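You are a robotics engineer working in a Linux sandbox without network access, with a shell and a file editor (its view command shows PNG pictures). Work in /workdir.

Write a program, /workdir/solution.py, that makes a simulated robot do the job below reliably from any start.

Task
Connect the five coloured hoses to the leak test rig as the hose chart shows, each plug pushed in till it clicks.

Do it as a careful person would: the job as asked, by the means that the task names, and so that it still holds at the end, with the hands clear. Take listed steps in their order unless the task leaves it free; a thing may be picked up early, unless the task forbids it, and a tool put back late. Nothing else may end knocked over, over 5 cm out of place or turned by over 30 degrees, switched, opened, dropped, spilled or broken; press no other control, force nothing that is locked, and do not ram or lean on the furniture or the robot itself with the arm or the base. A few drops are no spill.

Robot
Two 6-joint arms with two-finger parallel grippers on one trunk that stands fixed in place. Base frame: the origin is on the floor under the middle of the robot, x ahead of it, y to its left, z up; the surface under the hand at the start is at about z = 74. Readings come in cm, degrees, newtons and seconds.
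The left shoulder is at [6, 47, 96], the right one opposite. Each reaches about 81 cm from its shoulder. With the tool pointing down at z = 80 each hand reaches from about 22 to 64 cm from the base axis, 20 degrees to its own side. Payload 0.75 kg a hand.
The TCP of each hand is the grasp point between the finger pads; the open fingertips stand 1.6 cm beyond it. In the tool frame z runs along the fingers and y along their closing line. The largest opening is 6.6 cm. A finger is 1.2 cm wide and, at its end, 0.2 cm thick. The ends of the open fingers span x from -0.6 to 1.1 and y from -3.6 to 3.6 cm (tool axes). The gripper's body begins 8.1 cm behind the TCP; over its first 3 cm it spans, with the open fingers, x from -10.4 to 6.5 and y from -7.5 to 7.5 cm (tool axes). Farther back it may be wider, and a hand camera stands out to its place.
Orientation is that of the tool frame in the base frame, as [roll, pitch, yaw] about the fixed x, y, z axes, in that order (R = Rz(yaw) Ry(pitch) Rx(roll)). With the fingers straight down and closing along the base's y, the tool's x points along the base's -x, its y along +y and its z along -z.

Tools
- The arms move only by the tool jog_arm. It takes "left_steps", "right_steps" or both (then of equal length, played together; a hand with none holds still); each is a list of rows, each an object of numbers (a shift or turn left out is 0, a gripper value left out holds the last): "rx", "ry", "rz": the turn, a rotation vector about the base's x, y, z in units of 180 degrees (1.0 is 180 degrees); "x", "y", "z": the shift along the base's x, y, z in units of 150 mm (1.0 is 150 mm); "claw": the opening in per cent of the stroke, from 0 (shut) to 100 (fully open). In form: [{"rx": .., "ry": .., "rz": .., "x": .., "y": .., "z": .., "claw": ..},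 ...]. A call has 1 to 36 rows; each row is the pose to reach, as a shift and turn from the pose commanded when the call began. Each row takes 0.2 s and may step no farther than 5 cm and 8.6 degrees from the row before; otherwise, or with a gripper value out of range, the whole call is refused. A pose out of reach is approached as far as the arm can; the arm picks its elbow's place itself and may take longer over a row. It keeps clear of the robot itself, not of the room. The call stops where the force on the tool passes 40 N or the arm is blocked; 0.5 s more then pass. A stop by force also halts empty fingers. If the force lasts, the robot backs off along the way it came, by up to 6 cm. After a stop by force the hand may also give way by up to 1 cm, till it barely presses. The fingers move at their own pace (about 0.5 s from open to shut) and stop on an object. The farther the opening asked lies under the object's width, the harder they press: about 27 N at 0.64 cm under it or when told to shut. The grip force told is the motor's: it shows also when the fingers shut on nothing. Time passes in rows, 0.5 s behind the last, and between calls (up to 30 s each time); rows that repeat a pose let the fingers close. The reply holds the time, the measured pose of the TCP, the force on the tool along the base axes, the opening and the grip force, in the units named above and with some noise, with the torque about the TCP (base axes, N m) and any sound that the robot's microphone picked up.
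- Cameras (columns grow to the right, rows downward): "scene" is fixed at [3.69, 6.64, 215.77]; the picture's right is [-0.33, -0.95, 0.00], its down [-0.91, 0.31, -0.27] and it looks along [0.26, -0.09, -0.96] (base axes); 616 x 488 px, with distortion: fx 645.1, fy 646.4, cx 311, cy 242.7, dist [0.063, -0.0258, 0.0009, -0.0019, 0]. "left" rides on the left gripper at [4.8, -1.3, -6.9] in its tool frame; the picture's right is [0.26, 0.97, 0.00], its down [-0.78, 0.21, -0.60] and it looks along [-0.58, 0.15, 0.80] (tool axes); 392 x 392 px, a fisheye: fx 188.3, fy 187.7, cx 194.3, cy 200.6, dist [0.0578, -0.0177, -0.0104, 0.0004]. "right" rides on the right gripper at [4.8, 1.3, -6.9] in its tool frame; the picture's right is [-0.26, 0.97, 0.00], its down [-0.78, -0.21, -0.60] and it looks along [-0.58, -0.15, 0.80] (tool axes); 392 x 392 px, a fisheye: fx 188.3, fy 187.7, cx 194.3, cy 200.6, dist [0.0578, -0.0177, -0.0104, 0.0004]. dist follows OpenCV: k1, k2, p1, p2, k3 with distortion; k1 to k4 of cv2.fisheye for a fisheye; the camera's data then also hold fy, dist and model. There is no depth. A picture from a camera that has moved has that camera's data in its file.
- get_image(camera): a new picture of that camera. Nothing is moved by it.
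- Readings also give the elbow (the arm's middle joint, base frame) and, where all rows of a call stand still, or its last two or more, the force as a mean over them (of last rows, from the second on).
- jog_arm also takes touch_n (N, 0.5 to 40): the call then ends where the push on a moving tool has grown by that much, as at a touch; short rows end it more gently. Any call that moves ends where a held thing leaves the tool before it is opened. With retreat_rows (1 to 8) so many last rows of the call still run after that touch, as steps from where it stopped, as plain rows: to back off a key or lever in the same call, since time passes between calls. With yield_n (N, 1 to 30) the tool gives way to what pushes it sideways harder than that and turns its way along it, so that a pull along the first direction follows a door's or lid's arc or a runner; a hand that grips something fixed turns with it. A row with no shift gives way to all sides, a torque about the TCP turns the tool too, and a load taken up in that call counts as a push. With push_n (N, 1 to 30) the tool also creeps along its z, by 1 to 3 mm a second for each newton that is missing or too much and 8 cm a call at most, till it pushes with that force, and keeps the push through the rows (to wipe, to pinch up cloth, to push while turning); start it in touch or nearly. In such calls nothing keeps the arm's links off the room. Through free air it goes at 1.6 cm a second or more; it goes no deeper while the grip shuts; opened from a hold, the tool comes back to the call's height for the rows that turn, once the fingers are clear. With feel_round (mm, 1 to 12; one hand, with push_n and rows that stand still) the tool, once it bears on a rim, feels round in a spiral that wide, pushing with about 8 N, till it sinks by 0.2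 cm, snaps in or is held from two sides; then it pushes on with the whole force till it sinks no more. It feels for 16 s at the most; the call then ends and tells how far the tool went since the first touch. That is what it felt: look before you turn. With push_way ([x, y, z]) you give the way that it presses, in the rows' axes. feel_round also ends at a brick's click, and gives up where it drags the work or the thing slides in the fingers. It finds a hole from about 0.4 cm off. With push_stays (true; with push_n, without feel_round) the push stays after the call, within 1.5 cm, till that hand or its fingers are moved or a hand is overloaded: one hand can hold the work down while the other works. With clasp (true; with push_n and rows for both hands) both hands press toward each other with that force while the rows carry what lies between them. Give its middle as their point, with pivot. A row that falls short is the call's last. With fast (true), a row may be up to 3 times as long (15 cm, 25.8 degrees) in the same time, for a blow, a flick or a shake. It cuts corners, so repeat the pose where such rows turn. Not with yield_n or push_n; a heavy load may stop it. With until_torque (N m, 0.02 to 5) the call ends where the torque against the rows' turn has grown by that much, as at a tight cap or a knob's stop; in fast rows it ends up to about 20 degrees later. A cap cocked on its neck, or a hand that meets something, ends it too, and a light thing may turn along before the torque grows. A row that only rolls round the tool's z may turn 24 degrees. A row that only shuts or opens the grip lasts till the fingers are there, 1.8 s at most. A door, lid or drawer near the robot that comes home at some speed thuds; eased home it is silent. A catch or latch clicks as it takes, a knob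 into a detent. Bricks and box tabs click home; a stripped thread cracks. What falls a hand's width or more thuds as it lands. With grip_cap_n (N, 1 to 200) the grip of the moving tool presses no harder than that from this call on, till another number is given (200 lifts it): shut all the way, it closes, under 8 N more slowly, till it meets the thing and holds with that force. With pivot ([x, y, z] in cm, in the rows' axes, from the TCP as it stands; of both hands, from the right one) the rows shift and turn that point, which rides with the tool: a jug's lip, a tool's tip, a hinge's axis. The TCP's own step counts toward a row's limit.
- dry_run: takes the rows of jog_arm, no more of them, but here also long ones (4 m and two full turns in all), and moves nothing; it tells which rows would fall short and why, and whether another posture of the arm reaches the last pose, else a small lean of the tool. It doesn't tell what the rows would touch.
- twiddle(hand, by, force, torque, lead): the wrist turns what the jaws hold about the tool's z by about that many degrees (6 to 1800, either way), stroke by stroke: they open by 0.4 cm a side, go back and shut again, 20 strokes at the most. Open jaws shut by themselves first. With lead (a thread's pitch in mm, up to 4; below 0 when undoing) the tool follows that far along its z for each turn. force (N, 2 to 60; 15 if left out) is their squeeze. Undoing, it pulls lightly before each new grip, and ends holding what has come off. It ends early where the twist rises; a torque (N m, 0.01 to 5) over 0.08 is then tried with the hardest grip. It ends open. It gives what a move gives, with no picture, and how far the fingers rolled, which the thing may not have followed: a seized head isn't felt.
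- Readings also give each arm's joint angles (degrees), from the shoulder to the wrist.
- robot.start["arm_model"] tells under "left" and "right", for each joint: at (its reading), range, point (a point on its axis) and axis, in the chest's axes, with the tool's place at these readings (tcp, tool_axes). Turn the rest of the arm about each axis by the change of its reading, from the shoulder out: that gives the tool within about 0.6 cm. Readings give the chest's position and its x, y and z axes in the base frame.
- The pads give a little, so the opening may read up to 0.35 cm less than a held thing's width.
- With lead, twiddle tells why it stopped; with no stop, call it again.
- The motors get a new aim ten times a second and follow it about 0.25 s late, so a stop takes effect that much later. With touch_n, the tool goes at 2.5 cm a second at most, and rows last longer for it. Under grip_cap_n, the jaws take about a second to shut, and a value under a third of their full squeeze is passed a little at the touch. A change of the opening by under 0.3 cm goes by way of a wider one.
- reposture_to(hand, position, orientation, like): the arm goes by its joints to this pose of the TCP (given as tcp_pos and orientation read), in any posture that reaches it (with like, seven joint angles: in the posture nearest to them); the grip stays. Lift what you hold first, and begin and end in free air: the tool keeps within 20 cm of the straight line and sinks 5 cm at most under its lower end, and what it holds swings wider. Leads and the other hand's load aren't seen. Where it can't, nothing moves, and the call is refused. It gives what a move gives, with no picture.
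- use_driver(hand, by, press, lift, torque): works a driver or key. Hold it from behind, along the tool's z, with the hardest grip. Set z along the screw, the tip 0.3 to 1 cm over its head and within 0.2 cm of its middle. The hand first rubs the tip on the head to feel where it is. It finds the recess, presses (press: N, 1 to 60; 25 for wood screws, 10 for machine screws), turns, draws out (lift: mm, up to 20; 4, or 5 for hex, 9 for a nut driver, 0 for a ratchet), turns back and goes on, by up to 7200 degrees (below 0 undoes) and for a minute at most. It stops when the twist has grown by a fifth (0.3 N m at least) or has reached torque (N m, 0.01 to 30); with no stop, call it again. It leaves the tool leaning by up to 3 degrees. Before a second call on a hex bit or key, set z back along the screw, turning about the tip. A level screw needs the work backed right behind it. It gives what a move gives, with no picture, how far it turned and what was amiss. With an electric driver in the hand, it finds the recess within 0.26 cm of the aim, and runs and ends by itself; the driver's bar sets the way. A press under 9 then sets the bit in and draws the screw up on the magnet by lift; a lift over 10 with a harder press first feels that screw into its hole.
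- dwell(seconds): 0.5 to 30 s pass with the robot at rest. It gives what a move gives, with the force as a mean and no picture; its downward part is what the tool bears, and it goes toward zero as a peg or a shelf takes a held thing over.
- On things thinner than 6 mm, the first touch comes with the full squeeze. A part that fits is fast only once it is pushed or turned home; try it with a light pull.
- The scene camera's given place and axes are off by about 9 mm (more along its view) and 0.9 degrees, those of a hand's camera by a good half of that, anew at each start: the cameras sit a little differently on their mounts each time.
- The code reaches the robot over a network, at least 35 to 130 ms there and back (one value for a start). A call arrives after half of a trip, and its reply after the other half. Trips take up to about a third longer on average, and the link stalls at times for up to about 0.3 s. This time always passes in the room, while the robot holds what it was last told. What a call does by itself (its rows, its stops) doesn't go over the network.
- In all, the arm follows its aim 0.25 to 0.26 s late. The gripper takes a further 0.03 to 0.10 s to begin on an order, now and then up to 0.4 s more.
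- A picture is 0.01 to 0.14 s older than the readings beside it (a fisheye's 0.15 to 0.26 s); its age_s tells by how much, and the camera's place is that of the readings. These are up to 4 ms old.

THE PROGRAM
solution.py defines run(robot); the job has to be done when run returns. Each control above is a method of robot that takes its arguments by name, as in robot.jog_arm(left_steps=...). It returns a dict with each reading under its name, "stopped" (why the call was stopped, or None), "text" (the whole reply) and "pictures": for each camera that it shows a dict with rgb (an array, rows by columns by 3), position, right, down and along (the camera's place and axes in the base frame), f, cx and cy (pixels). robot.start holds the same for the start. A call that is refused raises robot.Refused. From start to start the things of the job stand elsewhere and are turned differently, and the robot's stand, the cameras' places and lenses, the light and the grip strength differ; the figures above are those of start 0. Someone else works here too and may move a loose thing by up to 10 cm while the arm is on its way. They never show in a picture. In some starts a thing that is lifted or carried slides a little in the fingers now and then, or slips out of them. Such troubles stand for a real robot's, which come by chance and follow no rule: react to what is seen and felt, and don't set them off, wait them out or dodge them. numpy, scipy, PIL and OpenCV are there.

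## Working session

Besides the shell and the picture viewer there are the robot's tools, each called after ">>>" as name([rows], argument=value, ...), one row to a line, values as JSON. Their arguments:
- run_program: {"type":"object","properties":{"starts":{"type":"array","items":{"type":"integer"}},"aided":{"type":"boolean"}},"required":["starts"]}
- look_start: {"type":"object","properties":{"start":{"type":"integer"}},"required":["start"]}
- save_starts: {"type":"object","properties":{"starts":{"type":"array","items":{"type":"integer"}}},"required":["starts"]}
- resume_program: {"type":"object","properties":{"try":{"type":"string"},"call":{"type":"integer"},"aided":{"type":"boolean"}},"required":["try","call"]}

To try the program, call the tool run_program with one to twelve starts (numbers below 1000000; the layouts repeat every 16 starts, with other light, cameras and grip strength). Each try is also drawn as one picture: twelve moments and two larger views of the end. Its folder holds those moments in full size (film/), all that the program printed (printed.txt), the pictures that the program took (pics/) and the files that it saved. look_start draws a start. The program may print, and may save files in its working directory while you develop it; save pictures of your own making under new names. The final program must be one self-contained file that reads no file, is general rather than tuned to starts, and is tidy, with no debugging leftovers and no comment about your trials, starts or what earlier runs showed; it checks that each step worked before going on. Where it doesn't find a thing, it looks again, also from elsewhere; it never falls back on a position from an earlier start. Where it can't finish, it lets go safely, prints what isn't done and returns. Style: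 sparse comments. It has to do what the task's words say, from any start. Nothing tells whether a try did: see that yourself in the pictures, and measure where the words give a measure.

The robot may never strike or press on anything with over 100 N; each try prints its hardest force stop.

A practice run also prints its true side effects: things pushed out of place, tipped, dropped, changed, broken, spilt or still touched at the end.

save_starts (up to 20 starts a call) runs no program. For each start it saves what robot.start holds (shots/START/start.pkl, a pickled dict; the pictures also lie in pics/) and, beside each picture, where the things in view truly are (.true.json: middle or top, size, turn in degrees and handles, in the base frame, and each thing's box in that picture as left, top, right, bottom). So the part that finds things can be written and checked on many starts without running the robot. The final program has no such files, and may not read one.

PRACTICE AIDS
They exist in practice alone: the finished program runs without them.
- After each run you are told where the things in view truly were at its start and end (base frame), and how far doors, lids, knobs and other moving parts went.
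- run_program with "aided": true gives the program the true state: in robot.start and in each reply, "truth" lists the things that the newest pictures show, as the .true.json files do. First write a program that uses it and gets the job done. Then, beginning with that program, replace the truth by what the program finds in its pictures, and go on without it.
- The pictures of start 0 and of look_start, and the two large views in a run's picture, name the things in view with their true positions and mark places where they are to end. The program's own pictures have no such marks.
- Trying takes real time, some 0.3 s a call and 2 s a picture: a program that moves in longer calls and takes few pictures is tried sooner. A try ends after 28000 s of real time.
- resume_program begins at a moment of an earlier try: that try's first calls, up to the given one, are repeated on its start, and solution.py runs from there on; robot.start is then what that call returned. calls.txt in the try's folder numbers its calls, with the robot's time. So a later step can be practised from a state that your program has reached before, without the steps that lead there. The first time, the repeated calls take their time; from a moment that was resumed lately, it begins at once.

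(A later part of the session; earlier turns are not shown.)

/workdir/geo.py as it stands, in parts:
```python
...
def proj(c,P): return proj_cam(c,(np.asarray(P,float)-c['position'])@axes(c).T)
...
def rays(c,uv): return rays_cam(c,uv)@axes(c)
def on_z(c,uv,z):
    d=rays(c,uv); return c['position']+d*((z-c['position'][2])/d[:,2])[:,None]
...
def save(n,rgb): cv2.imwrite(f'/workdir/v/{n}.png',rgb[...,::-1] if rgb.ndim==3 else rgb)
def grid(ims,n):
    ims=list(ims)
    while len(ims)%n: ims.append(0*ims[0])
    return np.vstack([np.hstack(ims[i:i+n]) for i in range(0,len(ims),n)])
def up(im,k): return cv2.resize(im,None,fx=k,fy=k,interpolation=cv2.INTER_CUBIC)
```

View /workdir/v/a.png

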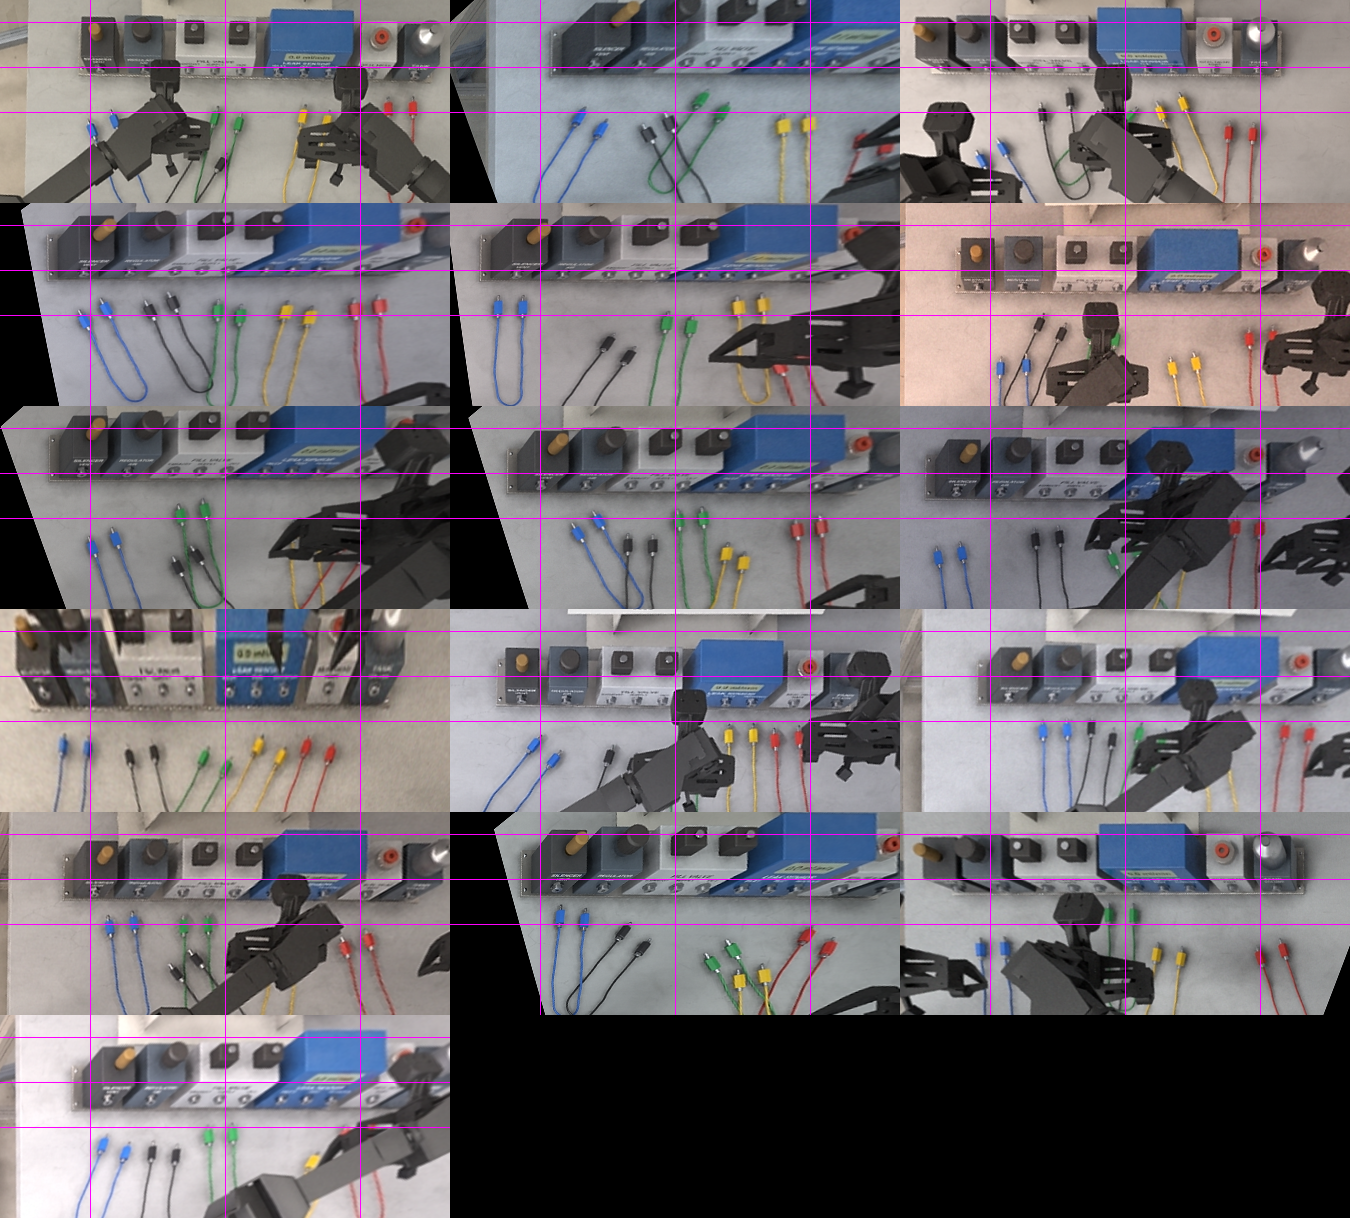

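```bash
cd /workdir; cat > explore_base.py <<'E'
import numpy as np, pickle, os, time
from scipy.spatial.transform import Rotation as Rot
DOWN=np.diag([-1.,1,-1])
def tool(tilt,yaw=0): return Rot.from_euler('yz',[-tilt,yaw],degrees=True).as_matrix()@DOWN
class A:
    def __init__(s,robot):
        s.r=robot; s.last=robot.start; s.cmd={h:s.pose(h) for h in('left','right')}; s.n=0
    def pose(s,h): return np.array(s.last[h+'_tcp_pos']),Rot.from_euler('xyz',s.last[h+'_orientation'],degrees=True).as_matrix()
    def rows(s,h,p,R,claw,n):
        p0,R0=s.cmd[h]; d=np.array(p,float)-p0; w=Rot.from_matrix(R@R0.T).as_rotvec()/np.pi
        out=[]
        for i in range(1,n+1):
            k=i/n; row=dict(zip(('x','y','z','rx','ry','rz'),map(float,np.r_[d*k/15,w*k])))
            if claw is not None: row['claw']=claw
            out.append(row)
        return out
    def go(s,h,p,R=None,claw=None,step=2.5,**kw):
        p0,R0=s.cmd[h]; R=R0 if R is None else R
        n=int(max(1,np.ceil(np.linalg.norm(np.array(p)-p0)/step),np.ceil(np.degrees(Rot.from_matrix(R@R0.T).magnitude())/6)))
        t=time.time()
        s.last=s.r.jog_arm(**{h+'_steps':s.rows(h,p,R,claw,n)},**kw); s.cmd[h]=(np.array(p,float),R)
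        q,Q=s.pose(h)
        print(h,'to',np.round(p,2),'err',np.round(q-p,2),np.round(Rot.from_matrix(Q@R.T).as_rotvec(degrees=True),1),'F',s.last[h+'_force'],'open',s.last[h+'_opening'],s.last['stopped'],s.last['clock'],list(s.last['pictures']),s.last.get('sound'))
        return s.last
    def pic(s,c):
        r=s.r.get_image(camera=c); r=dict(r); r['last']={k:v for k,v in s.last.items() if k!='pictures'}; r['cmd']=dict(s.cmd)
        pickle.dump(r,open(f'p{s.n:03d}_{c}.pkl','wb')); s.n+=1; return r
E
cat explore_base.py > solution.py; cat >> solution.py <<'E'
def run(robot):
    print(os.getcwd(), os.cpu_count())
    a=A(robot)
    r=a.go('right',[35,-40,100],tool(20)); print(r['text'], r.keys())
    a.go('left',[35,40,100],tool(20))
    r=a.pic('scene'); print(r['text'], r.keys())
    a.pic('left'); a.pic('right')
    for p,t in (([42,28,88],25),([50,28,81],25),([52,18,80],25),([45,15,83],25),([52,8,80],25),([52,2,80],35),([45,0,86],25),([52,-5,80],25),([50,-12,81],25),([40,0,92],10)):
        a.go('left',p,tool(t)); a.pic('left')
    a.go('left',[47.9,3.6,82],tool(25,-13),claw=55); a.pic('left')
    a.go('left',[47.9,3.6,79],tool(25,-13)); a.pic('left')
    a.go('left',[35,30,100],tool(20),claw=25); a.pic('left')
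    for p,t in (([42,-40,88],25),([52,-44,81],25),([52,-36,80],25),([45,-30,83],25),([52,-26,80],25),([52,-20,80],35),([45,-15,86],25),([52,-12,80],25),([50,-3,81],25),([40,-10,92],10)):
        a.go('right',p,tool(t)); a.pic('right')
E
```

```text
(no output)
```

>>> run_program(starts=[0], aided=true)

```text
start 0: the program ran to its end; ended at 44 s after 51 calls; force stops 0; side effects: none; picture: runs/002_start0/film.png
truly, at the start (base frame, cm): black hose middle [28.4, 10.9, 74.4]; black hose plug middle [40.6, 7.2, 74.8], turned -120.0 degrees; black hose plug middle [37.8, 2.0, 74.8], turned -122.0 degrees; blue hose middle [34.2, 23.3, 74.3]; blue hose plug middle [44.6, 30.7, 74.8], turned -67.0 degrees; blue hose plug middle [46.8, 25.8, 74.8], turned -67.0 degrees; yellow hose middle [35.8, -15.9, 74.3]; yellow hose plug middle [48.7, -15.8, 74.8], turned -102.0 degrees; yellow hose plug middle [47.5, -21.1, 74.8], turned -102.0 degrees; red hose middle [38.3, -37.7, 74.3]; red hose plug middle [50.7, -34.5, 74.8], turned -88.0 degrees; red hose plug middle [50.9, -39.9, 74.8], turned -88.0 degrees; green hose middle [35.1, 3.6, 74.3]; green hose plug middle [47.9, 3.6, 74.8], turned -103.0 degrees; green hose plug middle [46.7, -1.6, 74.8], turned -104.0 degrees
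truly, at the end (base frame, cm): black hose middle [28.4, 10.9, 74.4]; black hose plug middle [40.6, 7.2, 74.8], turned -120.0 degrees; black hose plug middle [37.8, 2.0, 74.8], turned -122.0 degrees; blue hose middle [34.2, 23.3, 74.3]; blue hose plug middle [44.6, 30.7, 74.8], turned -67.0 degrees; blue hose plug middle [46.8, 25.8, 74.8], turned -67.0 degrees; yellow hose middle [35.8, -15.9, 74.3]; yellow hose plug middle [48.7, -15.8, 74.8], turned -102.0 degrees; yellow hose plug middle [47.5, -21.1, 74.8], turned -102.0 degrees; red hose middle [38.3, -37.7, 74.3]; red hose plug middle [50.7, -34.5, 74.8], turned -88.0 degrees; red hose plug middle [50.9, -39.9, 74.8], turned -88.0 degrees; green hose middle [35.1, 3.6, 74.3]; green hose plug middle [47.9, 3.6, 74.8], turned -103.0 degrees; green hose plug middle [46.7, -1.6, 74.8], turned -104.0 degrees; hose chart middle [79.1, -0.4, 87.5], turned -88.0 degrees
8 88] err [-0.44  0.51  0.17] [-0.4  0.6 -0.2] F [-6.1, 5.6, 1.0] open 6.59 None 7.8 [] None
left to [50 28 81] err [-0.71  0.19  0.08] [-0.3  0.6 -0.6] F [-8.1, 2.4, 1.2] open 6.59 None 9.4 [] None
left to [52 18 80] err [-0.33  0.66 -0.13] [ 0.   0.4 -0.7] F [-7.0, 6.1, 2.0] open 6.59 None 11.1 [] None
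left to [45 15 83] err [-0.22  0.45 -0.89] [ 0.4  0.7 -0.5] F [8.3, -6.5, -5.2] open 6.59 None 12.5 [] None
left to [52  8 80] err [-0.48  0.52 -0.26] [ 0.1  0.3 -0.4] F [-8.9, 8.9, 2.7] open 6.59 None 14.1 [] None
left to [52  2 80] err [-0.33  0.52 -0.5 ] [ 0.4  0.6 -0.5] F [-8.6, 11.3, 3.3] open 6.59 None 15.4 [] None
left to [45  0 86] err [-0.1   0.79 -2.08] [ 1.6  0.9 -0.2] F [0.2, -0.1, -4.9] open 6.59 None 16.8 [] None
left to [52 -5 80] err [-3.51  2.31  1.99] [ 0.3  0.2 -0.8] F [-8.6, 11.9, 1.2] open 6.59 None 18.1 [] None
left to [ 50 -12  81] err [-1.36  9.12  1.33] [-0.2 -0.1 -0.7] F [0.4, -0.6, 2.0] open 6.59 None 19.0 [] None
left to [40  0 92] err [-1.44  8.93  0.92] [ 0.1 -0.  -0.6] F [7.2, -9.7, -0.4] open 6.59 None 21.3 [] None
left to [47.9  3.6 82. ] err [-1.58  8.9   2.15] [-1.3  0.1 -0.4] F [-0.3, -0.6, 3.0] open 3.6 None 23.1 [] None
left to [47.9  3.6 79. ] err [-1.6   8.91  2.07] [-1.1  0.1 -0.9] F [1.0, -1.0, 3.4] open 3.6 None 24.2 [] None
left to [ 35  30 100] err [-1.31  8.82  1.75] [-0.8  0.  -0.7] F [2.2, -1.9, -1.2] open 1.6 None 27.8 [] None
right to [ 42 -40  88] err [-0.35  0.17  0.52] [ 0.6 -0.1  0.6] F [1.3, -1.3, 2.0] open 6.59 None 29.7 [] None
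right to [ 52 -44  81] err [-0.89  0.22 -0.03] [0.6 0.7 0.5] F [-7.3, 1.1, 2.6] open 6.59 None 31.5 [] None
right to [ 52 -36  80] err [-0.57 -0.07  0.01] [0.5 0.4 0.4] F [-7.5, -2.4, 3.6] open 6.59 None 32.9 [] None
right to [ 45 -30  83] err [-0.21 -0.2  -0.45] [-0.   0.6  0.5] F [7.0, 3.6, -2.9] open 6.59 None 34.3 [] None
right to [ 52 -26  80] err [-0.67 -0.54 -0.14] [ 0.3  0.3 -0.1] F [-7.9, -4.7, 1.1] open 6.59 None 35.8 [] None
right to [ 52 -20  80] err [-0.75 -0.29 -0.15] [0.3 0.6 0.6] F [-4.7, -5.2, 3.3] open 6.59 None 37.0 [] None
right to [ 45 -15  86] err [-0.44 -0.69 -1.2 ] [-0.6  1.   0.2] F [0.6, -0.5, -5.2] open 6.59 None 38.6 [] None
right to [ 52 -12  80] err [-0.75 -0.36 -0.15] [0.2 0.3 0.6] F [-8.9, -7.6, 2.6] open 6.59 None 40.1 [] None
right to [50 -3 81] err [-0.36 -0.57 -0.52] [-0.2  0.2  0.9] F [-8.6, -10.6, 3.5] open 6.59 None 41.5 [] None
right to [ 40 -10  92] err [-0.31 -0.04 -1.01] [-0.5  0.4  0.1] F [5.5, 6.7, -2.3] open 6.59 None 43.6 [] None
```

```bash
cd /workdir; ls runs runs/*; head -40 runs/002_start0/printed.txt | cut -c1-700; head -8 runs/002_start0/calls.txt | cut -c1-300; python3 -c "
from geo import *
import glob
fs=sorted(glob.glob('runs/002_start0/**/p0*.pkl',recursive=True)); print(len(fs))
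ims=[list(pickle.load(open(f,'rb'))['pictures'].values())[0]['rgb'][::-1,::-1] for f in fs[1:]]
save('a',grid(ims[:16],4)); save('b',grid(ims[16:],3))
"
```

```text
runs:
002_start0

runs/002_start0:
calls.txt
film
film.png
p000_scene.pkl
p001_left.pkl
p002_right.pkl
p003_left.pkl
p004_left.pkl
p005_left.pkl
p006_left.pkl
p007_left.pkl
p008_left.pkl
p009_left.pkl
p010_left.pkl
p011_left.pkl
p012_left.pkl
p013_left.pkl
p014_left.pkl
p015_left.pkl
p016_right.pkl
p017_right.pkl
p018_right.pkl
p019_right.pkl
p020_right.pkl
p021_right.pkl
p022_right.pkl
p023_right.pkl
p024_right.pkl
p025_right.pkl
pics
printed.txt
solution.py
/workdir/runs/002_start0 2
right to [ 35 -40 100] err [-0.16  0.27  0.21] [0.7 0.2 0.1] F [5.6, 3.0, 2.0] open 6.59 None 2.6 [] None
clock: 2.6
left_tcp_pos: [32.85, 13.16, 102.28]
left_orientation: [178.8, -0.9, 179.9]
left_force: [-2.9, 5.3, -2.4]
left_ft_torque: [-0.12, -0.03, -0.03]
left_opening: 6.59
left_grip_force: 0.2
left_joint angles: [51.6, 15.5, 0.0, 76.6, 0.0, 89.4, 51.4]
left_elbow: [14.51, 36.21, 123.31]
right_tcp_pos: [34.84, -39.73, 100.21]
right_orientation: [179.3, 19.8, 179.9]
right_force: [5.6, 3.0, 2.0]
right_ft_torque: [-0.04, 0.09, -0.08]
right_opening: 6.59
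right_grip_force: 0.1
right_joint angles: [17.7, -22.5, 0.0, 125.9, -6.3, 57.7, 20.2]
right_elbow: [0.31, -48.81, 126.0]
right joints allow a turn about the tool's z of: [150.0, -190.0]
chest position: [0.0, 0.01, 96.0]
chest axes: [[1.0, 0.0, 0.0], [0.0, 1.0, 0.0], [0.0, 0.0, 1.0]] dict_keys(['stopped', 'text', 'clock', 'left_tcp_pos', 'left_orientation', 'left_force', 'left_ft_torque', 'left_opening', 'left_grip_force', 'left_joint angles', 'left_elbow', 'right_tcp_pos', 'right_orientation', 'right_force', 'right_ft_torque', 'right_opening', 'right_grip_force', 'right_joint angles', 'right_elbow', "right joints allow a turn about the tool's z of", 'chest position', 'chest axes', 'truth', 'pictures'])
left to [ 35  40 100] err [-0.11 -0.22  0.46] [-0.7  0.3 -0.2] F [5.1, -3.1, 2.5] open 6.59 None 5.3 [] None
taken dict_keys(['stopped', 'text', 'taken', 'truth', 'pictures', 'last', 'cmd'])
left to [42 28 88] err [-0.44  0.51  0.17] [-0.4  0.6 -0.2] F [-6.1, 5.6, 1.0] open 6.59 None 7.8 [] None
left to [50 28 81] err [-0.71  0.19  0.08] [-0.3  0.6 -0.6] F [-8.1, 2.4, 1.2] open 6.59 None 9.4 [] None
left to [52 18 80] err [-0.33  0.66 -0.13] [ 0.   0.4 -0.7] F [-7.0, 6.1, 2.0] open 6.59 None 11.1 [] None
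left to [45 15 83] err [-0.22  0.45 -0.89] [ 0.4  0.7 -0.5] F [8.3, -6.5, -5.2] open 6.59 None 12.5 [] None
left to [52  8 80] err [-0.48  0.52 -0.26] [ 0.1  0.3 -0.4] F [-8.9, 8.9, 2.7] open 6.59 None 14.1 [] None
left to [52  2 80] err [-0.33  0.52 -0.5 ] [ 0.4  0.6 -0.5] F [-8.6, 11.3, 3.3] open 6.59 None 15.4 [] None
left to [45  0 86] err [-0.1   0.79 -2.08] [ 1.6  0.9 -0.2] F [0.2, -0.1, -4.9] open 6.59 None 16.8 [] None
left to [52 -5 80] err [-3.51  2.31  1.99] [ 0.3  0.2 -0.8] F [-8.6, 11.9, 1.2] open 6.59 None 18.1 [] None
left to [ 50 -12  81] err [-1.36  9.12  1.33] [-0.2 -0.1 -0.7] F [0.4, -0.6, 2.0] open 6.59 None 19.0 [] None
left to [40  0 92] err [-1.44  8.93  0.92] [ 0.1 -0.  -0.6] F [7.2, -9.7, -0.4] open 6.59 None 21.3 [] None
left to [47.9  3.6 82. ] err [-1.58  8.9   2.15] [-1.3  0.1 -0.4] F [-0.3, -0.6, 3.0] open 3.6 None 23.1 [] None
left to [47.9  3.6 79. ] err [-1.6   8.91  2.07] [-1.1  0.1 -0.9] F [1.0, -1.0, 3.4] open 3.6 None 24.2 [] None
left to [ 35  30 100] err [-1.31  8.82  1.75] [-0.8  0.  -0.7] F [2.2, -1.9, -1.2] open 1.6 None 27.8 [] None
right to [ 42 -40  88] err [-0.35  0.17  0.52] [ 0.6 -0.1  0.6] F [1.3, -1.3, 2.0] open 6.59 None 29.7 [] None
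right to [ 52 -44  81] err [-0.89  0.22 -0.03] [0.6 0.7 0.5] F [-7.3, 1.1, 2.6] open 6.59 None 31.5 [] None
right to [ 52 -36  80] err [-0.57 -0.07  0.01] [0.5 0.4 0.4] F [-7.5, -2.4, 3.6] open 6.59 None 32.9 [] None
1 2.6 s jog_arm
2 5.3 s jog_arm
3 5.4 s get_image
4 5.5 s get_image
5 5.5 s get_image
6 7.8 s jog_arm
7 7.9 s get_image
8 9.4 s jog_arm
26
```

View /workdir/v/a.png

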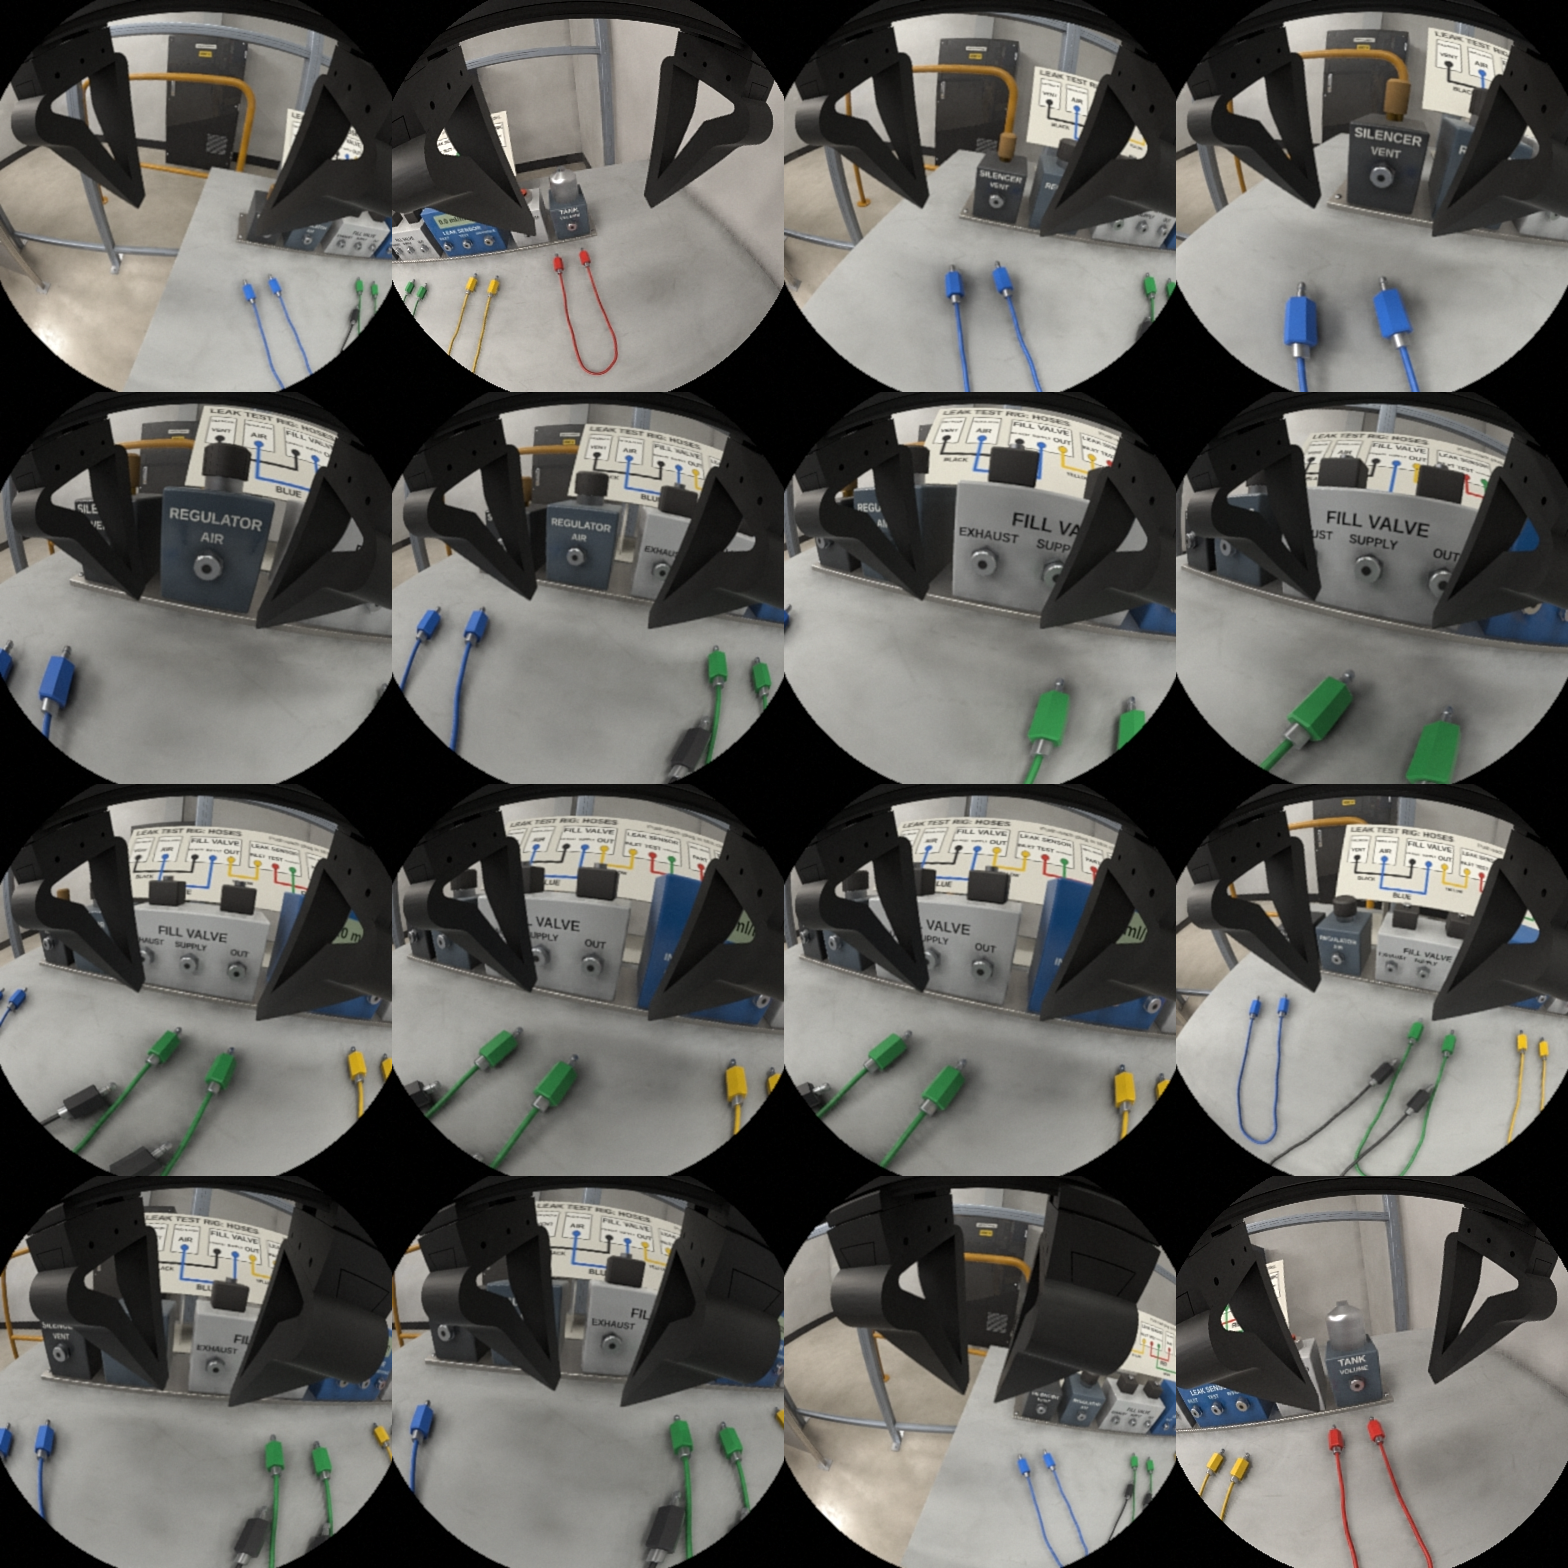

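```bash
cd /workdir; cat >> geo.py <<'E'
def load(f):
    r=pickle.load(open(f,'rb')); c=list(r['pictures'].values())[0]; c['reply']=r; return c
def pin(c,along,f,w,h,up=(0,0,1)):
    a=np.array(along,float); a/=np.linalg.norm(a); r=np.cross(a,up); r/=np.linalg.norm(r); d=np.cross(a,r)
    U,V=np.meshgrid(np.arange(w)-w/2,np.arange(h)-h/2)
    uv=proj(c,c['position']+a+U[...,None]/f*r+V[...,None]/f*d).astype('f4')
    return cv2.remap(c['rgb'],uv[...,0],uv[...,1],cv2.INTER_CUBIC)
E
python3 -c "
from geo import *
L=lambda n,h:load(f'runs/002_start0/p{n:03d}_{h}.pkl')
ims=[pin(L(5,'left'),(1,0,-.3),900,520,520),pin(L(8,'left'),(1,0,-.2),900,520,520),pin(L(4,'left'),(.4,0,-1),550,520,520),pin(L(18,'right'),(1,0,-.3),700,520,520),pin(L(21,'right'),(1,0,-.2),700,520,520),pin(L(17,'right'),(1,0,-.3),700,520,520)]
save('a',grid(ims,3))
"
```

```text
(no output)
```

View /workdir/v/a.png

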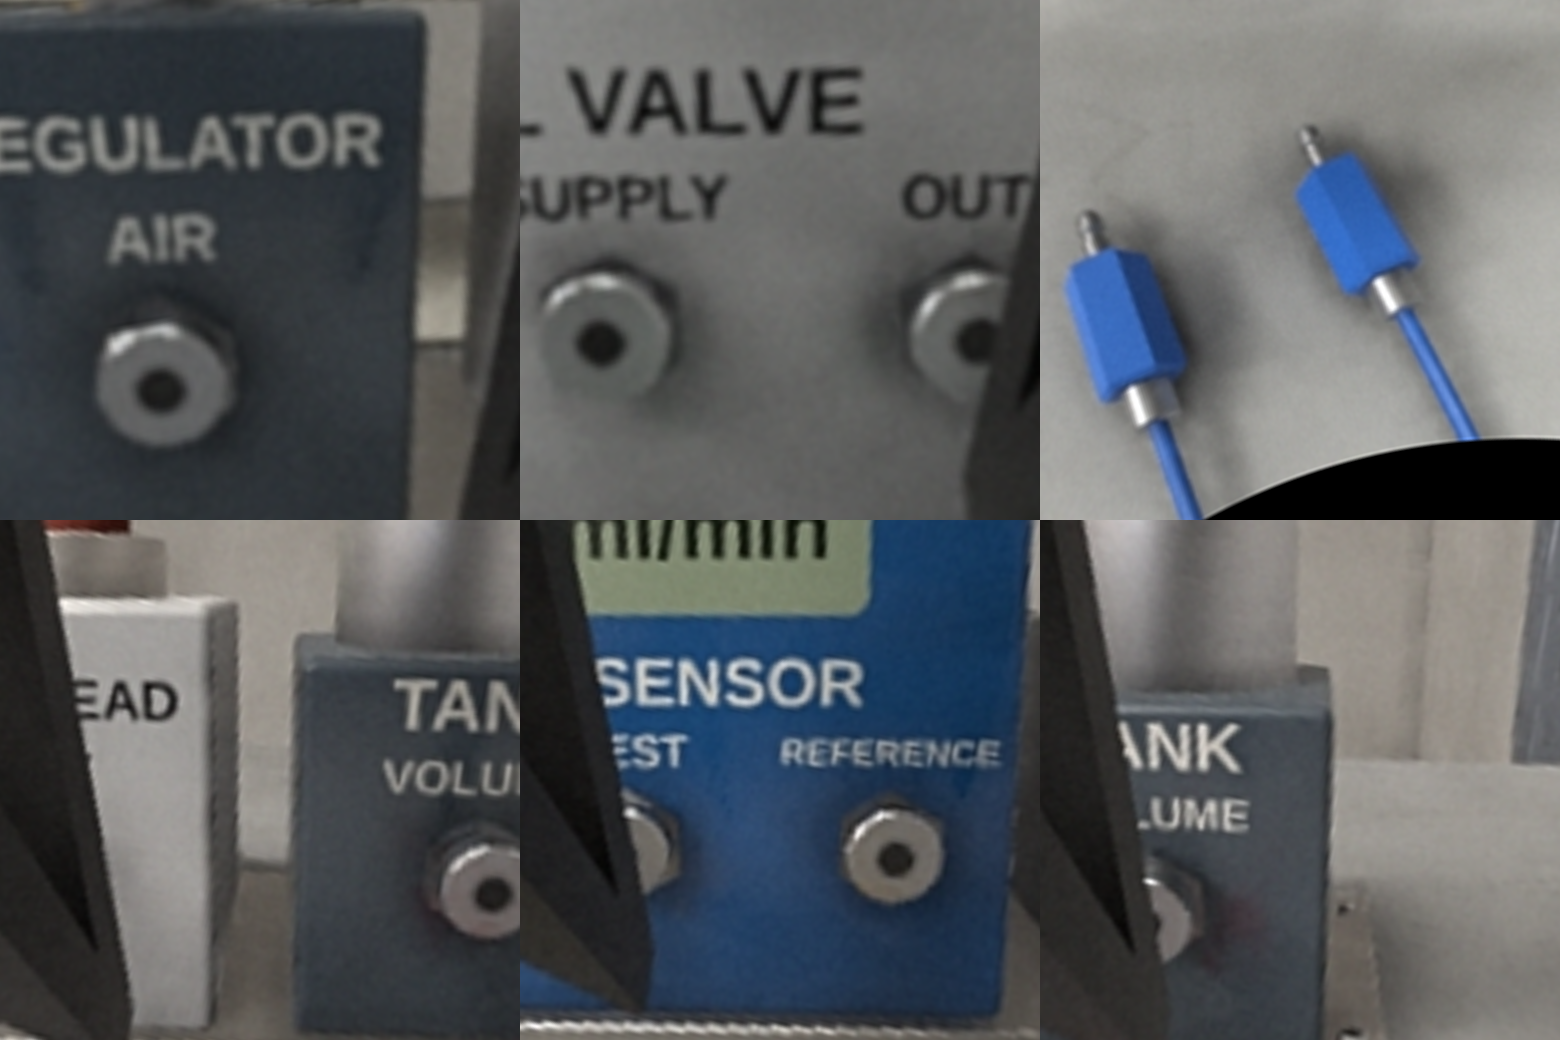

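```bash
cd /workdir; cat > t1.py <<'E'
from geo import *
from scipy.optimize import least_squares
from scipy.spatial.transform import Rotation as Rot
c=load('runs/002_start0/p000_scene.pkl')
save('a',up(c['rgb'][70:240,100:460],5))
E
python3 t1.py
```

```text
(no output)
```

View /workdir/v/a.png

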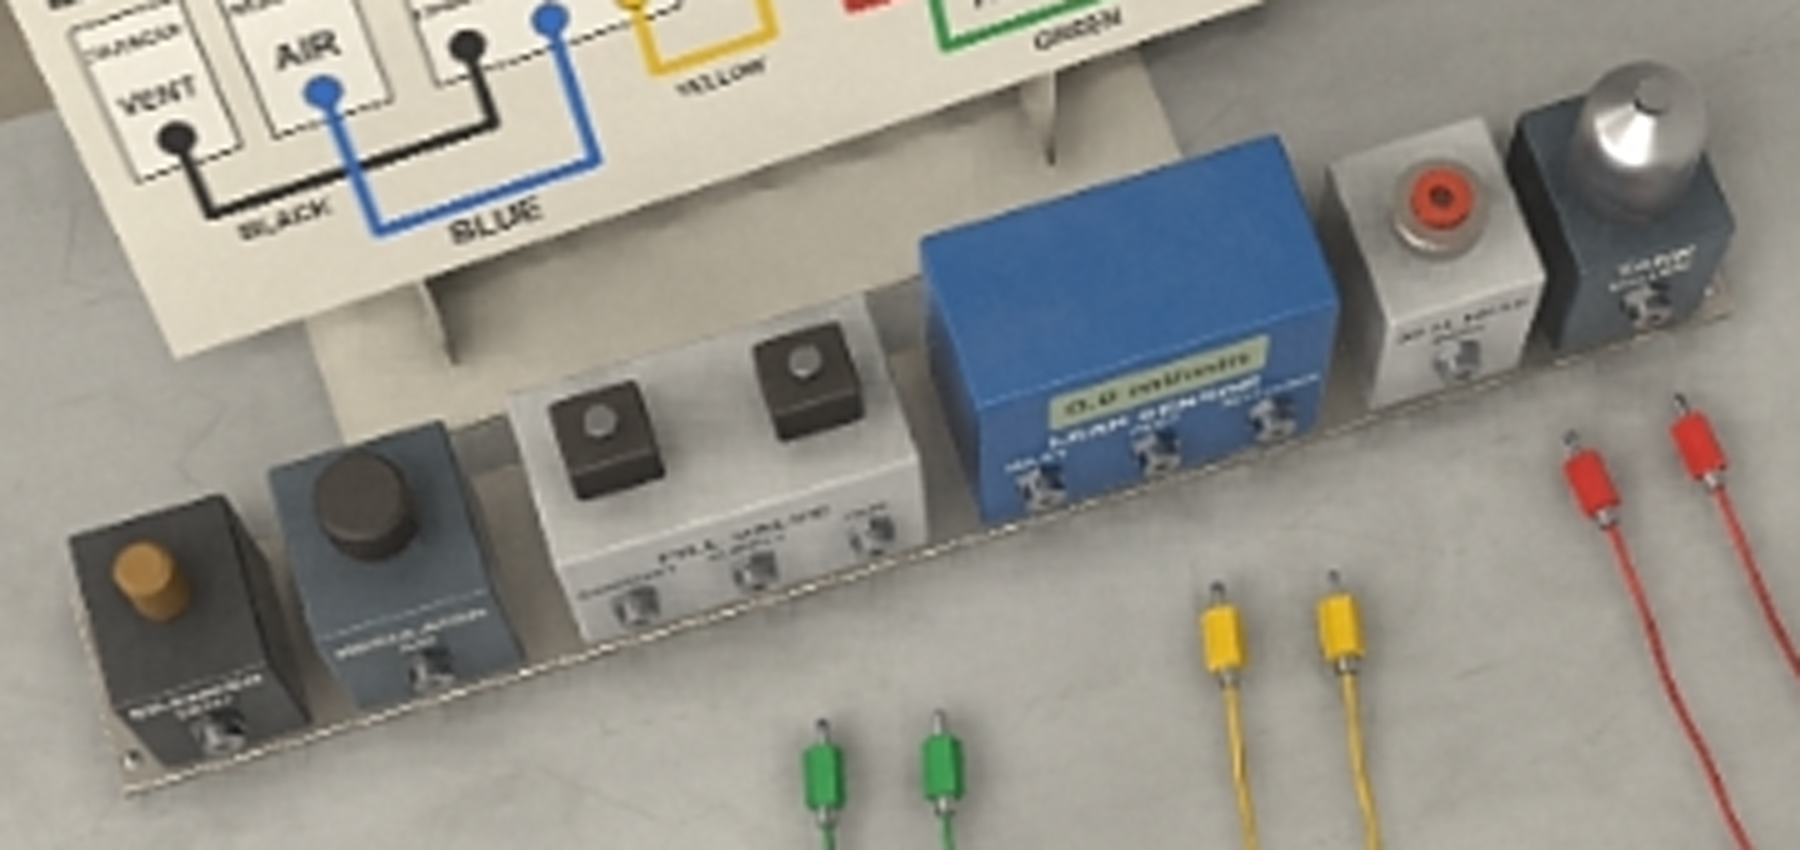

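```bash
cd /workdir; cat > t1.py <<'E'
from geo import *
np.set_printoptions(precision=2,suppress=True)
c=load('runs/002_start0/p000_scene.pkl')
U=lambda p:(np.array(p,float)+.5)/5-.5+[100,70]
print('plugs',on_z(c,U([(823,778),(942,766),(1222,640),(1340,628),(1590,482),(1698,447)]),74.9))
b=on_z(c,U([(165,765),(308,722),(358,707),(523,655),(583,640),(928,540),(985,522),(1318,425),(1375,408),(1520,368),(1563,352),(1697,315),(125,790),(1730,312)]),74.4); print(b)
k=np.polyfit(b[:12,1],b[:12,0],1); print(k)
def onx(p,off=0):
    d=rays(c,U(p)); n=np.array([1,-k[0],0]); t=(k[1]+off-c['position']@n)/(d@n); return c['position']+d*t[:,None]
t=onx([(118,710),(268,665),(322,640),(493,590),(563,563),(918,455),(978,405),(1337,297),(1393,315),(1545,272),(1588,265),(1733,222)]); print(t)
for p,z in zip([(70,540),(222,495),(270,470),(443,421),(508,393),(860,293),(922,240),(1278,136),(1333,160),(1482,119),(1523,115)],t[:,2]): print(on_z(c,U([p]),z))
print(onx([(222,740),(433,676),(637,612),(757,577),(873,541),(1043,493),(1157,460),(1272,425),(1457,367),(1645,312)],-1))
E
python3 t1.py
```

```text
plugs [[ 48.66   2.43  74.9 ]
 [ 47.43  -2.89  74.9 ]
 [ 48.99 -17.08  74.9 ]
 [ 47.76 -22.45  74.9 ]
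 [ 50.72 -36.03  74.9 ]
 [ 50.7  -41.46  74.9 ]]
[[ 59.18  30.57  74.4 ]
 [ 59.07  23.89  74.4 ]
 [ 59.03  21.54  74.4 ]
 [ 59.    13.68  74.4 ]
 [ 58.8   10.85  74.4 ]
 [ 58.3   -5.82  74.4 ]
 [ 58.28  -8.64  74.4 ]
 [ 57.78 -25.1   74.4 ]
 [ 57.71 -27.96  74.4 ]
 [ 57.38 -35.18  74.4 ]
 [ 57.48 -37.41  74.4 ]
 [ 57.16 -44.12  74.4 ]
 [ 58.61  32.58  74.4 ]
 [ 56.79 -45.66  74.4 ]]
[ 0.03 58.46]
[[ 59.3   30.56  81.94]
 [ 59.12  23.88  82.14]
 [ 59.05  21.25  83.16]
 [ 58.83  13.62  83.24]
 [ 58.74  10.36  83.97]
 [ 58.3   -5.78  84.52]
 [ 58.22  -8.61  87.95]
 [ 57.77 -24.81  88.3 ]
 [ 57.69 -27.75  84.67]
 [ 57.49 -34.91  84.49]
 [ 57.43 -37.04  83.87]
 [ 57.24 -43.92  83.9 ]]
[[67.62 30.54 81.94]]
[[67.44 23.68 82.14]]
[[67.41 21.26 83.16]]
[[67.17 13.45 83.24]]
[[67.17 10.34 83.97]]
[[66.46 -5.78 84.52]]
[[66.33 -8.79 87.95]]
[[ 65.79 -25.04  88.3 ]]
[[ 65.64 -27.86  84.67]]
[[ 65.43 -34.96  84.49]]
[[ 65.3  -36.98  83.87]]
[[ 58.21  27.33  77.66]
 [ 57.94  17.6   77.99]
 [ 57.68   8.05  78.53]
 [ 57.52   2.43  78.53]
 [ 57.37  -3.06  78.78]
 [ 57.15 -11.14  78.57]
 [ 57.   -16.61  78.52]
 [ 56.84 -22.15  78.66]
 [ 56.6  -31.08  79.08]
 [ 56.34 -40.26  79.01]]
```

```bash
cd /workdir; cat >> explore_base.py <<'E'
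    def fine(s,h,p,R=None,n=2,**kw):
        R=s.cmd[h][1] if R is None else R
        s.go(h,p,R,**kw)
        for i in range(n):
            q,Q=s.pose(h); s.go(h,s.cmd[h][0]+np.array(p)-q,R)
        print('   fine err',np.round(s.pose(h)[0]-p,2))
    def grip(s,h,c,**kw):
        s.last=s.r.jog_arm(**{h+'_steps':[{'claw':c}]},**kw); print('grip',s.last[h+'_opening'],s.last[h+'_grip_force'],s.last['stopped'])
    def tr(s,r,col):
        for t in r['truth']:
            if t['name']==col+' hose plug': print('   truth',t['centre'],t['yaw']+90,t['tilt'],t['size'],t['foot_top_z'])
E
cat explore_base.py > solution.py; cat >> solution.py <<'E'
def run(robot):
    a=A(robot); h='left'; t0=time.time()
    R=tool(30,23); P=np.array([46.8,25.8,74.8]); T=P-R[:,2]*1.2
    a.go(h,T+[0,0,8],R,claw=50); a.pic(h)
    a.fine(h,T+[0,0,2.5],R); a.pic(h)
    a.fine(h,T,R); a.pic(h)
    a.grip(h,0); a.tr(a.pic(h),'blue')
    a.go(h,T+[0,0,5],R); a.tr(a.pic(h),'blue')
    R=tool(30)
    for x in (48,51,52.5):
        a.fine(h,[x,18.8,79.6],R); a.tr(a.pic(h),'blue')
    a.pic('scene')
    print('t',time.time()-t0)
    a.go(h,[51,18.8,79.6],R)
    for ax in (1,2,0):
        for d in [.3]*4+[-.3]*7+[.3]*3:
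            p=a.cmd[h][0].copy(); p[ax]+=d; a.go(h,p)
    for i in range(3):
        a.last=robot.dwell(seconds=2); print(a.pose(h)[0])
    print('t',time.time()-t0)
E
```

```text
(no output)
```

>>> run_program(starts=[0], aided=true)

```text
start 0: the program ran to its end; ended at 59 s after 73 calls; force stops 0; side effects: blue hose b is still touched; picture: runs/003_start0/film.png
truly, at the start (base frame, cm): black hose middle [28.4, 10.9, 74.4]; black hose plug middle [40.6, 7.2, 74.8], turned -120.0 degrees; black hose plug middle [37.8, 2.0, 74.8], turned -122.0 degrees; blue hose middle [34.2, 23.3, 74.3]; blue hose plug middle [44.6, 30.7, 74.8], turned -67.0 degrees; blue hose plug middle [46.8, 25.8, 74.8], turned -67.0 degrees; yellow hose middle [35.8, -15.9, 74.3]; yellow hose plug middle [48.7, -15.8, 74.8], turned -102.0 degrees; yellow hose plug middle [47.5, -21.1, 74.8], turned -102.0 degrees; red hose middle [38.3, -37.7, 74.3]; red hose plug middle [50.7, -34.5, 74.8], turned -88.0 degrees; red hose plug middle [50.9, -39.9, 74.8], turned -88.0 degrees; green hose middle [35.1, 3.6, 74.3]; green hose plug middle [47.9, 3.6, 74.8], turned -103.0 degrees; green hose plug middle [46.7, -1.6, 74.8], turned -104.0 degrees
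truly, at the end (base frame, cm): black hose middle [28.4, 10.9, 74.4]; black hose plug middle [40.6, 7.2, 74.8], turned -120.0 degrees; black hose plug middle [37.8, 2.0, 74.8], turned -122.0 degrees; blue hose middle [36.7, 20.2, 75.2]; blue hose plug middle [44.8, 31.0, 74.8], turned -55.0 degrees; blue hose plug middle [50.8, 18.7, 78.4], turned -91.0 degrees; yellow hose middle [35.8, -15.9, 74.3]; yellow hose plug middle [48.7, -15.8, 74.8], turned -102.0 degrees; yellow hose plug middle [47.5, -21.1, 74.8], turned -102.0 degrees; red hose middle [38.3, -37.7, 74.3]; red hose plug middle [50.7, -34.5, 74.8], turned -88.0 degrees; red hose plug middle [50.9, -39.9, 74.8], turned -88.0 degrees; green hose middle [35.1, 3.6, 74.3]; green hose plug middle [47.9, 3.6, 74.8], turned -103.0 degrees; green hose plug middle [46.7, -1.6, 74.8], turned -104.0 degrees; hose chart middle [79.1, -0.4, 87.5], turned -88.0 degrees
.0] open 1.69 None 35.3 [] None
left to [51.  18.8 79.6] err [-0.41  0.    0.21] [-0.3 -0.1 -0.9] F [-0.4, -1.7, 3.4] open 1.69 None 36.1 [] None
left to [51.  18.8 79.3] err [-0.31 -0.07  0.39] [-0.5 -0.3 -0.9] F [0.9, -0.5, 3.4] open 1.69 None 36.9 [] None
left to [51.  18.8 79. ] err [-0.33 -0.06  0.27] [-0.4 -0.3 -1. ] F [0.0, -1.4, 3.8] open 1.69 None 37.6 [] None
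left to [51.  18.8 78.7] err [-0.34 -0.06  0.34] [-0.4 -0.3 -1. ] F [-0.2, -0.6, 3.1] open 1.69 None 38.4 [] None
left to [51.  18.8 79. ] err [-0.38  0.01 -0.03] [-0.3 -0.2 -0.9] F [4.0, -3.3, -0.3] open 1.69 None 39.2 [] None
left to [51.  18.8 79.3] err [-0.46  0.05 -0.38] [-0.3  0.1 -0.6] F [4.1, -3.1, -1.8] open 1.69 None 39.9 [] None
left to [51.  18.8 79.6] err [-0.56  0.15 -0.75] [ 0.   0.5 -0.7] F [5.5, -5.2, -4.5] open 1.69 None 40.7 [] None
left to [51.3 18.8 79.6] err [-0.92  0.27 -0.78] [ 0.3  0.8 -0.9] F [-2.3, 1.1, -3.0] open 1.69 None 41.5 [] None
left to [51.6 18.8 79.6] err [-0.96  0.27 -0.6 ] [ 0.2  0.6 -0.8] F [-5.1, 2.8, -0.3] open 1.69 None 42.2 [] None
left to [51.9 18.8 79.6] err [-0.82  0.2  -0.22] [ 0.   0.4 -0.8] F [-7.2, 3.6, 0.3] open 1.69 None 43.0 [] None
left to [52.2 18.8 79.6] err [-0.7   0.17  0.01] [-0.3  0.2 -0.7] F [-8.3, 5.3, 2.6] open 1.69 None 43.8 [] None
left to [51.9 18.8 79.6] err [-0.32  0.16  0.03] [-0.3  0.  -0.7] F [2.1, -0.6, 1.6] open 1.69 None 44.5 [] None
left to [51.6 18.8 79.6] err [-0.2   0.32 -0.15] [-0.1  0.1 -0.5] F [5.1, -3.8, -0.5] open 1.69 None 45.3 [] None
left to [51.3 18.8 79.6] err [-0.18  0.59 -0.5 ] [ 0.1  0.4 -0.3] F [6.2, -4.1, -2.0] open 1.69 None 46.1 [] None
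left to [51.  18.8 79.6] err [-0.1   0.59 -0.64] [ 0.2  0.5 -0.2] F [7.4, -4.8, -3.8] open 1.69 None 46.9 [] None
left to [50.7 18.8 79.6] err [-0.24  0.62 -0.96] [ 0.4  0.8 -0.3] F [8.9, -6.3, -5.4] open 1.69 None 47.6 [] None
left to [50.4 18.8 79.6] err [-0.21  0.7  -0.88] [ 0.4  0.7 -0.3] F [8.5, -5.8, -5.6] open 1.69 None 48.4 [] None
left to [50.1 18.8 79.6] err [-0.21  0.64 -0.94] [ 0.4  0.7 -0.3] F [8.5, -6.9, -4.7] open 1.69 None 49.2 [] None
left to [50.4 18.8 79.6] err [-0.55  0.63 -0.85] [ 0.4  0.7 -0.3] F [1.1, -1.4, -3.7] open 1.69 None 49.9 [] None
left to [50.7 18.8 79.6] err [-0.7   0.5  -0.71] [ 0.3  0.7 -0.5] F [-4.0, 2.8, -0.8] open 1.69 None 50.7 [] None
left to [51.  18.8 79.6] err [-0.78  0.24 -0.41] [ 0.   0.5 -0.8] F [-5.5, 2.9, 0.3] open 1.69 None 51.5 [] None
[50.27 19.03 79.23]
[50.31 19.02 79.25]
[50.35 19.02 79.27]
t 130.1476058959961
```

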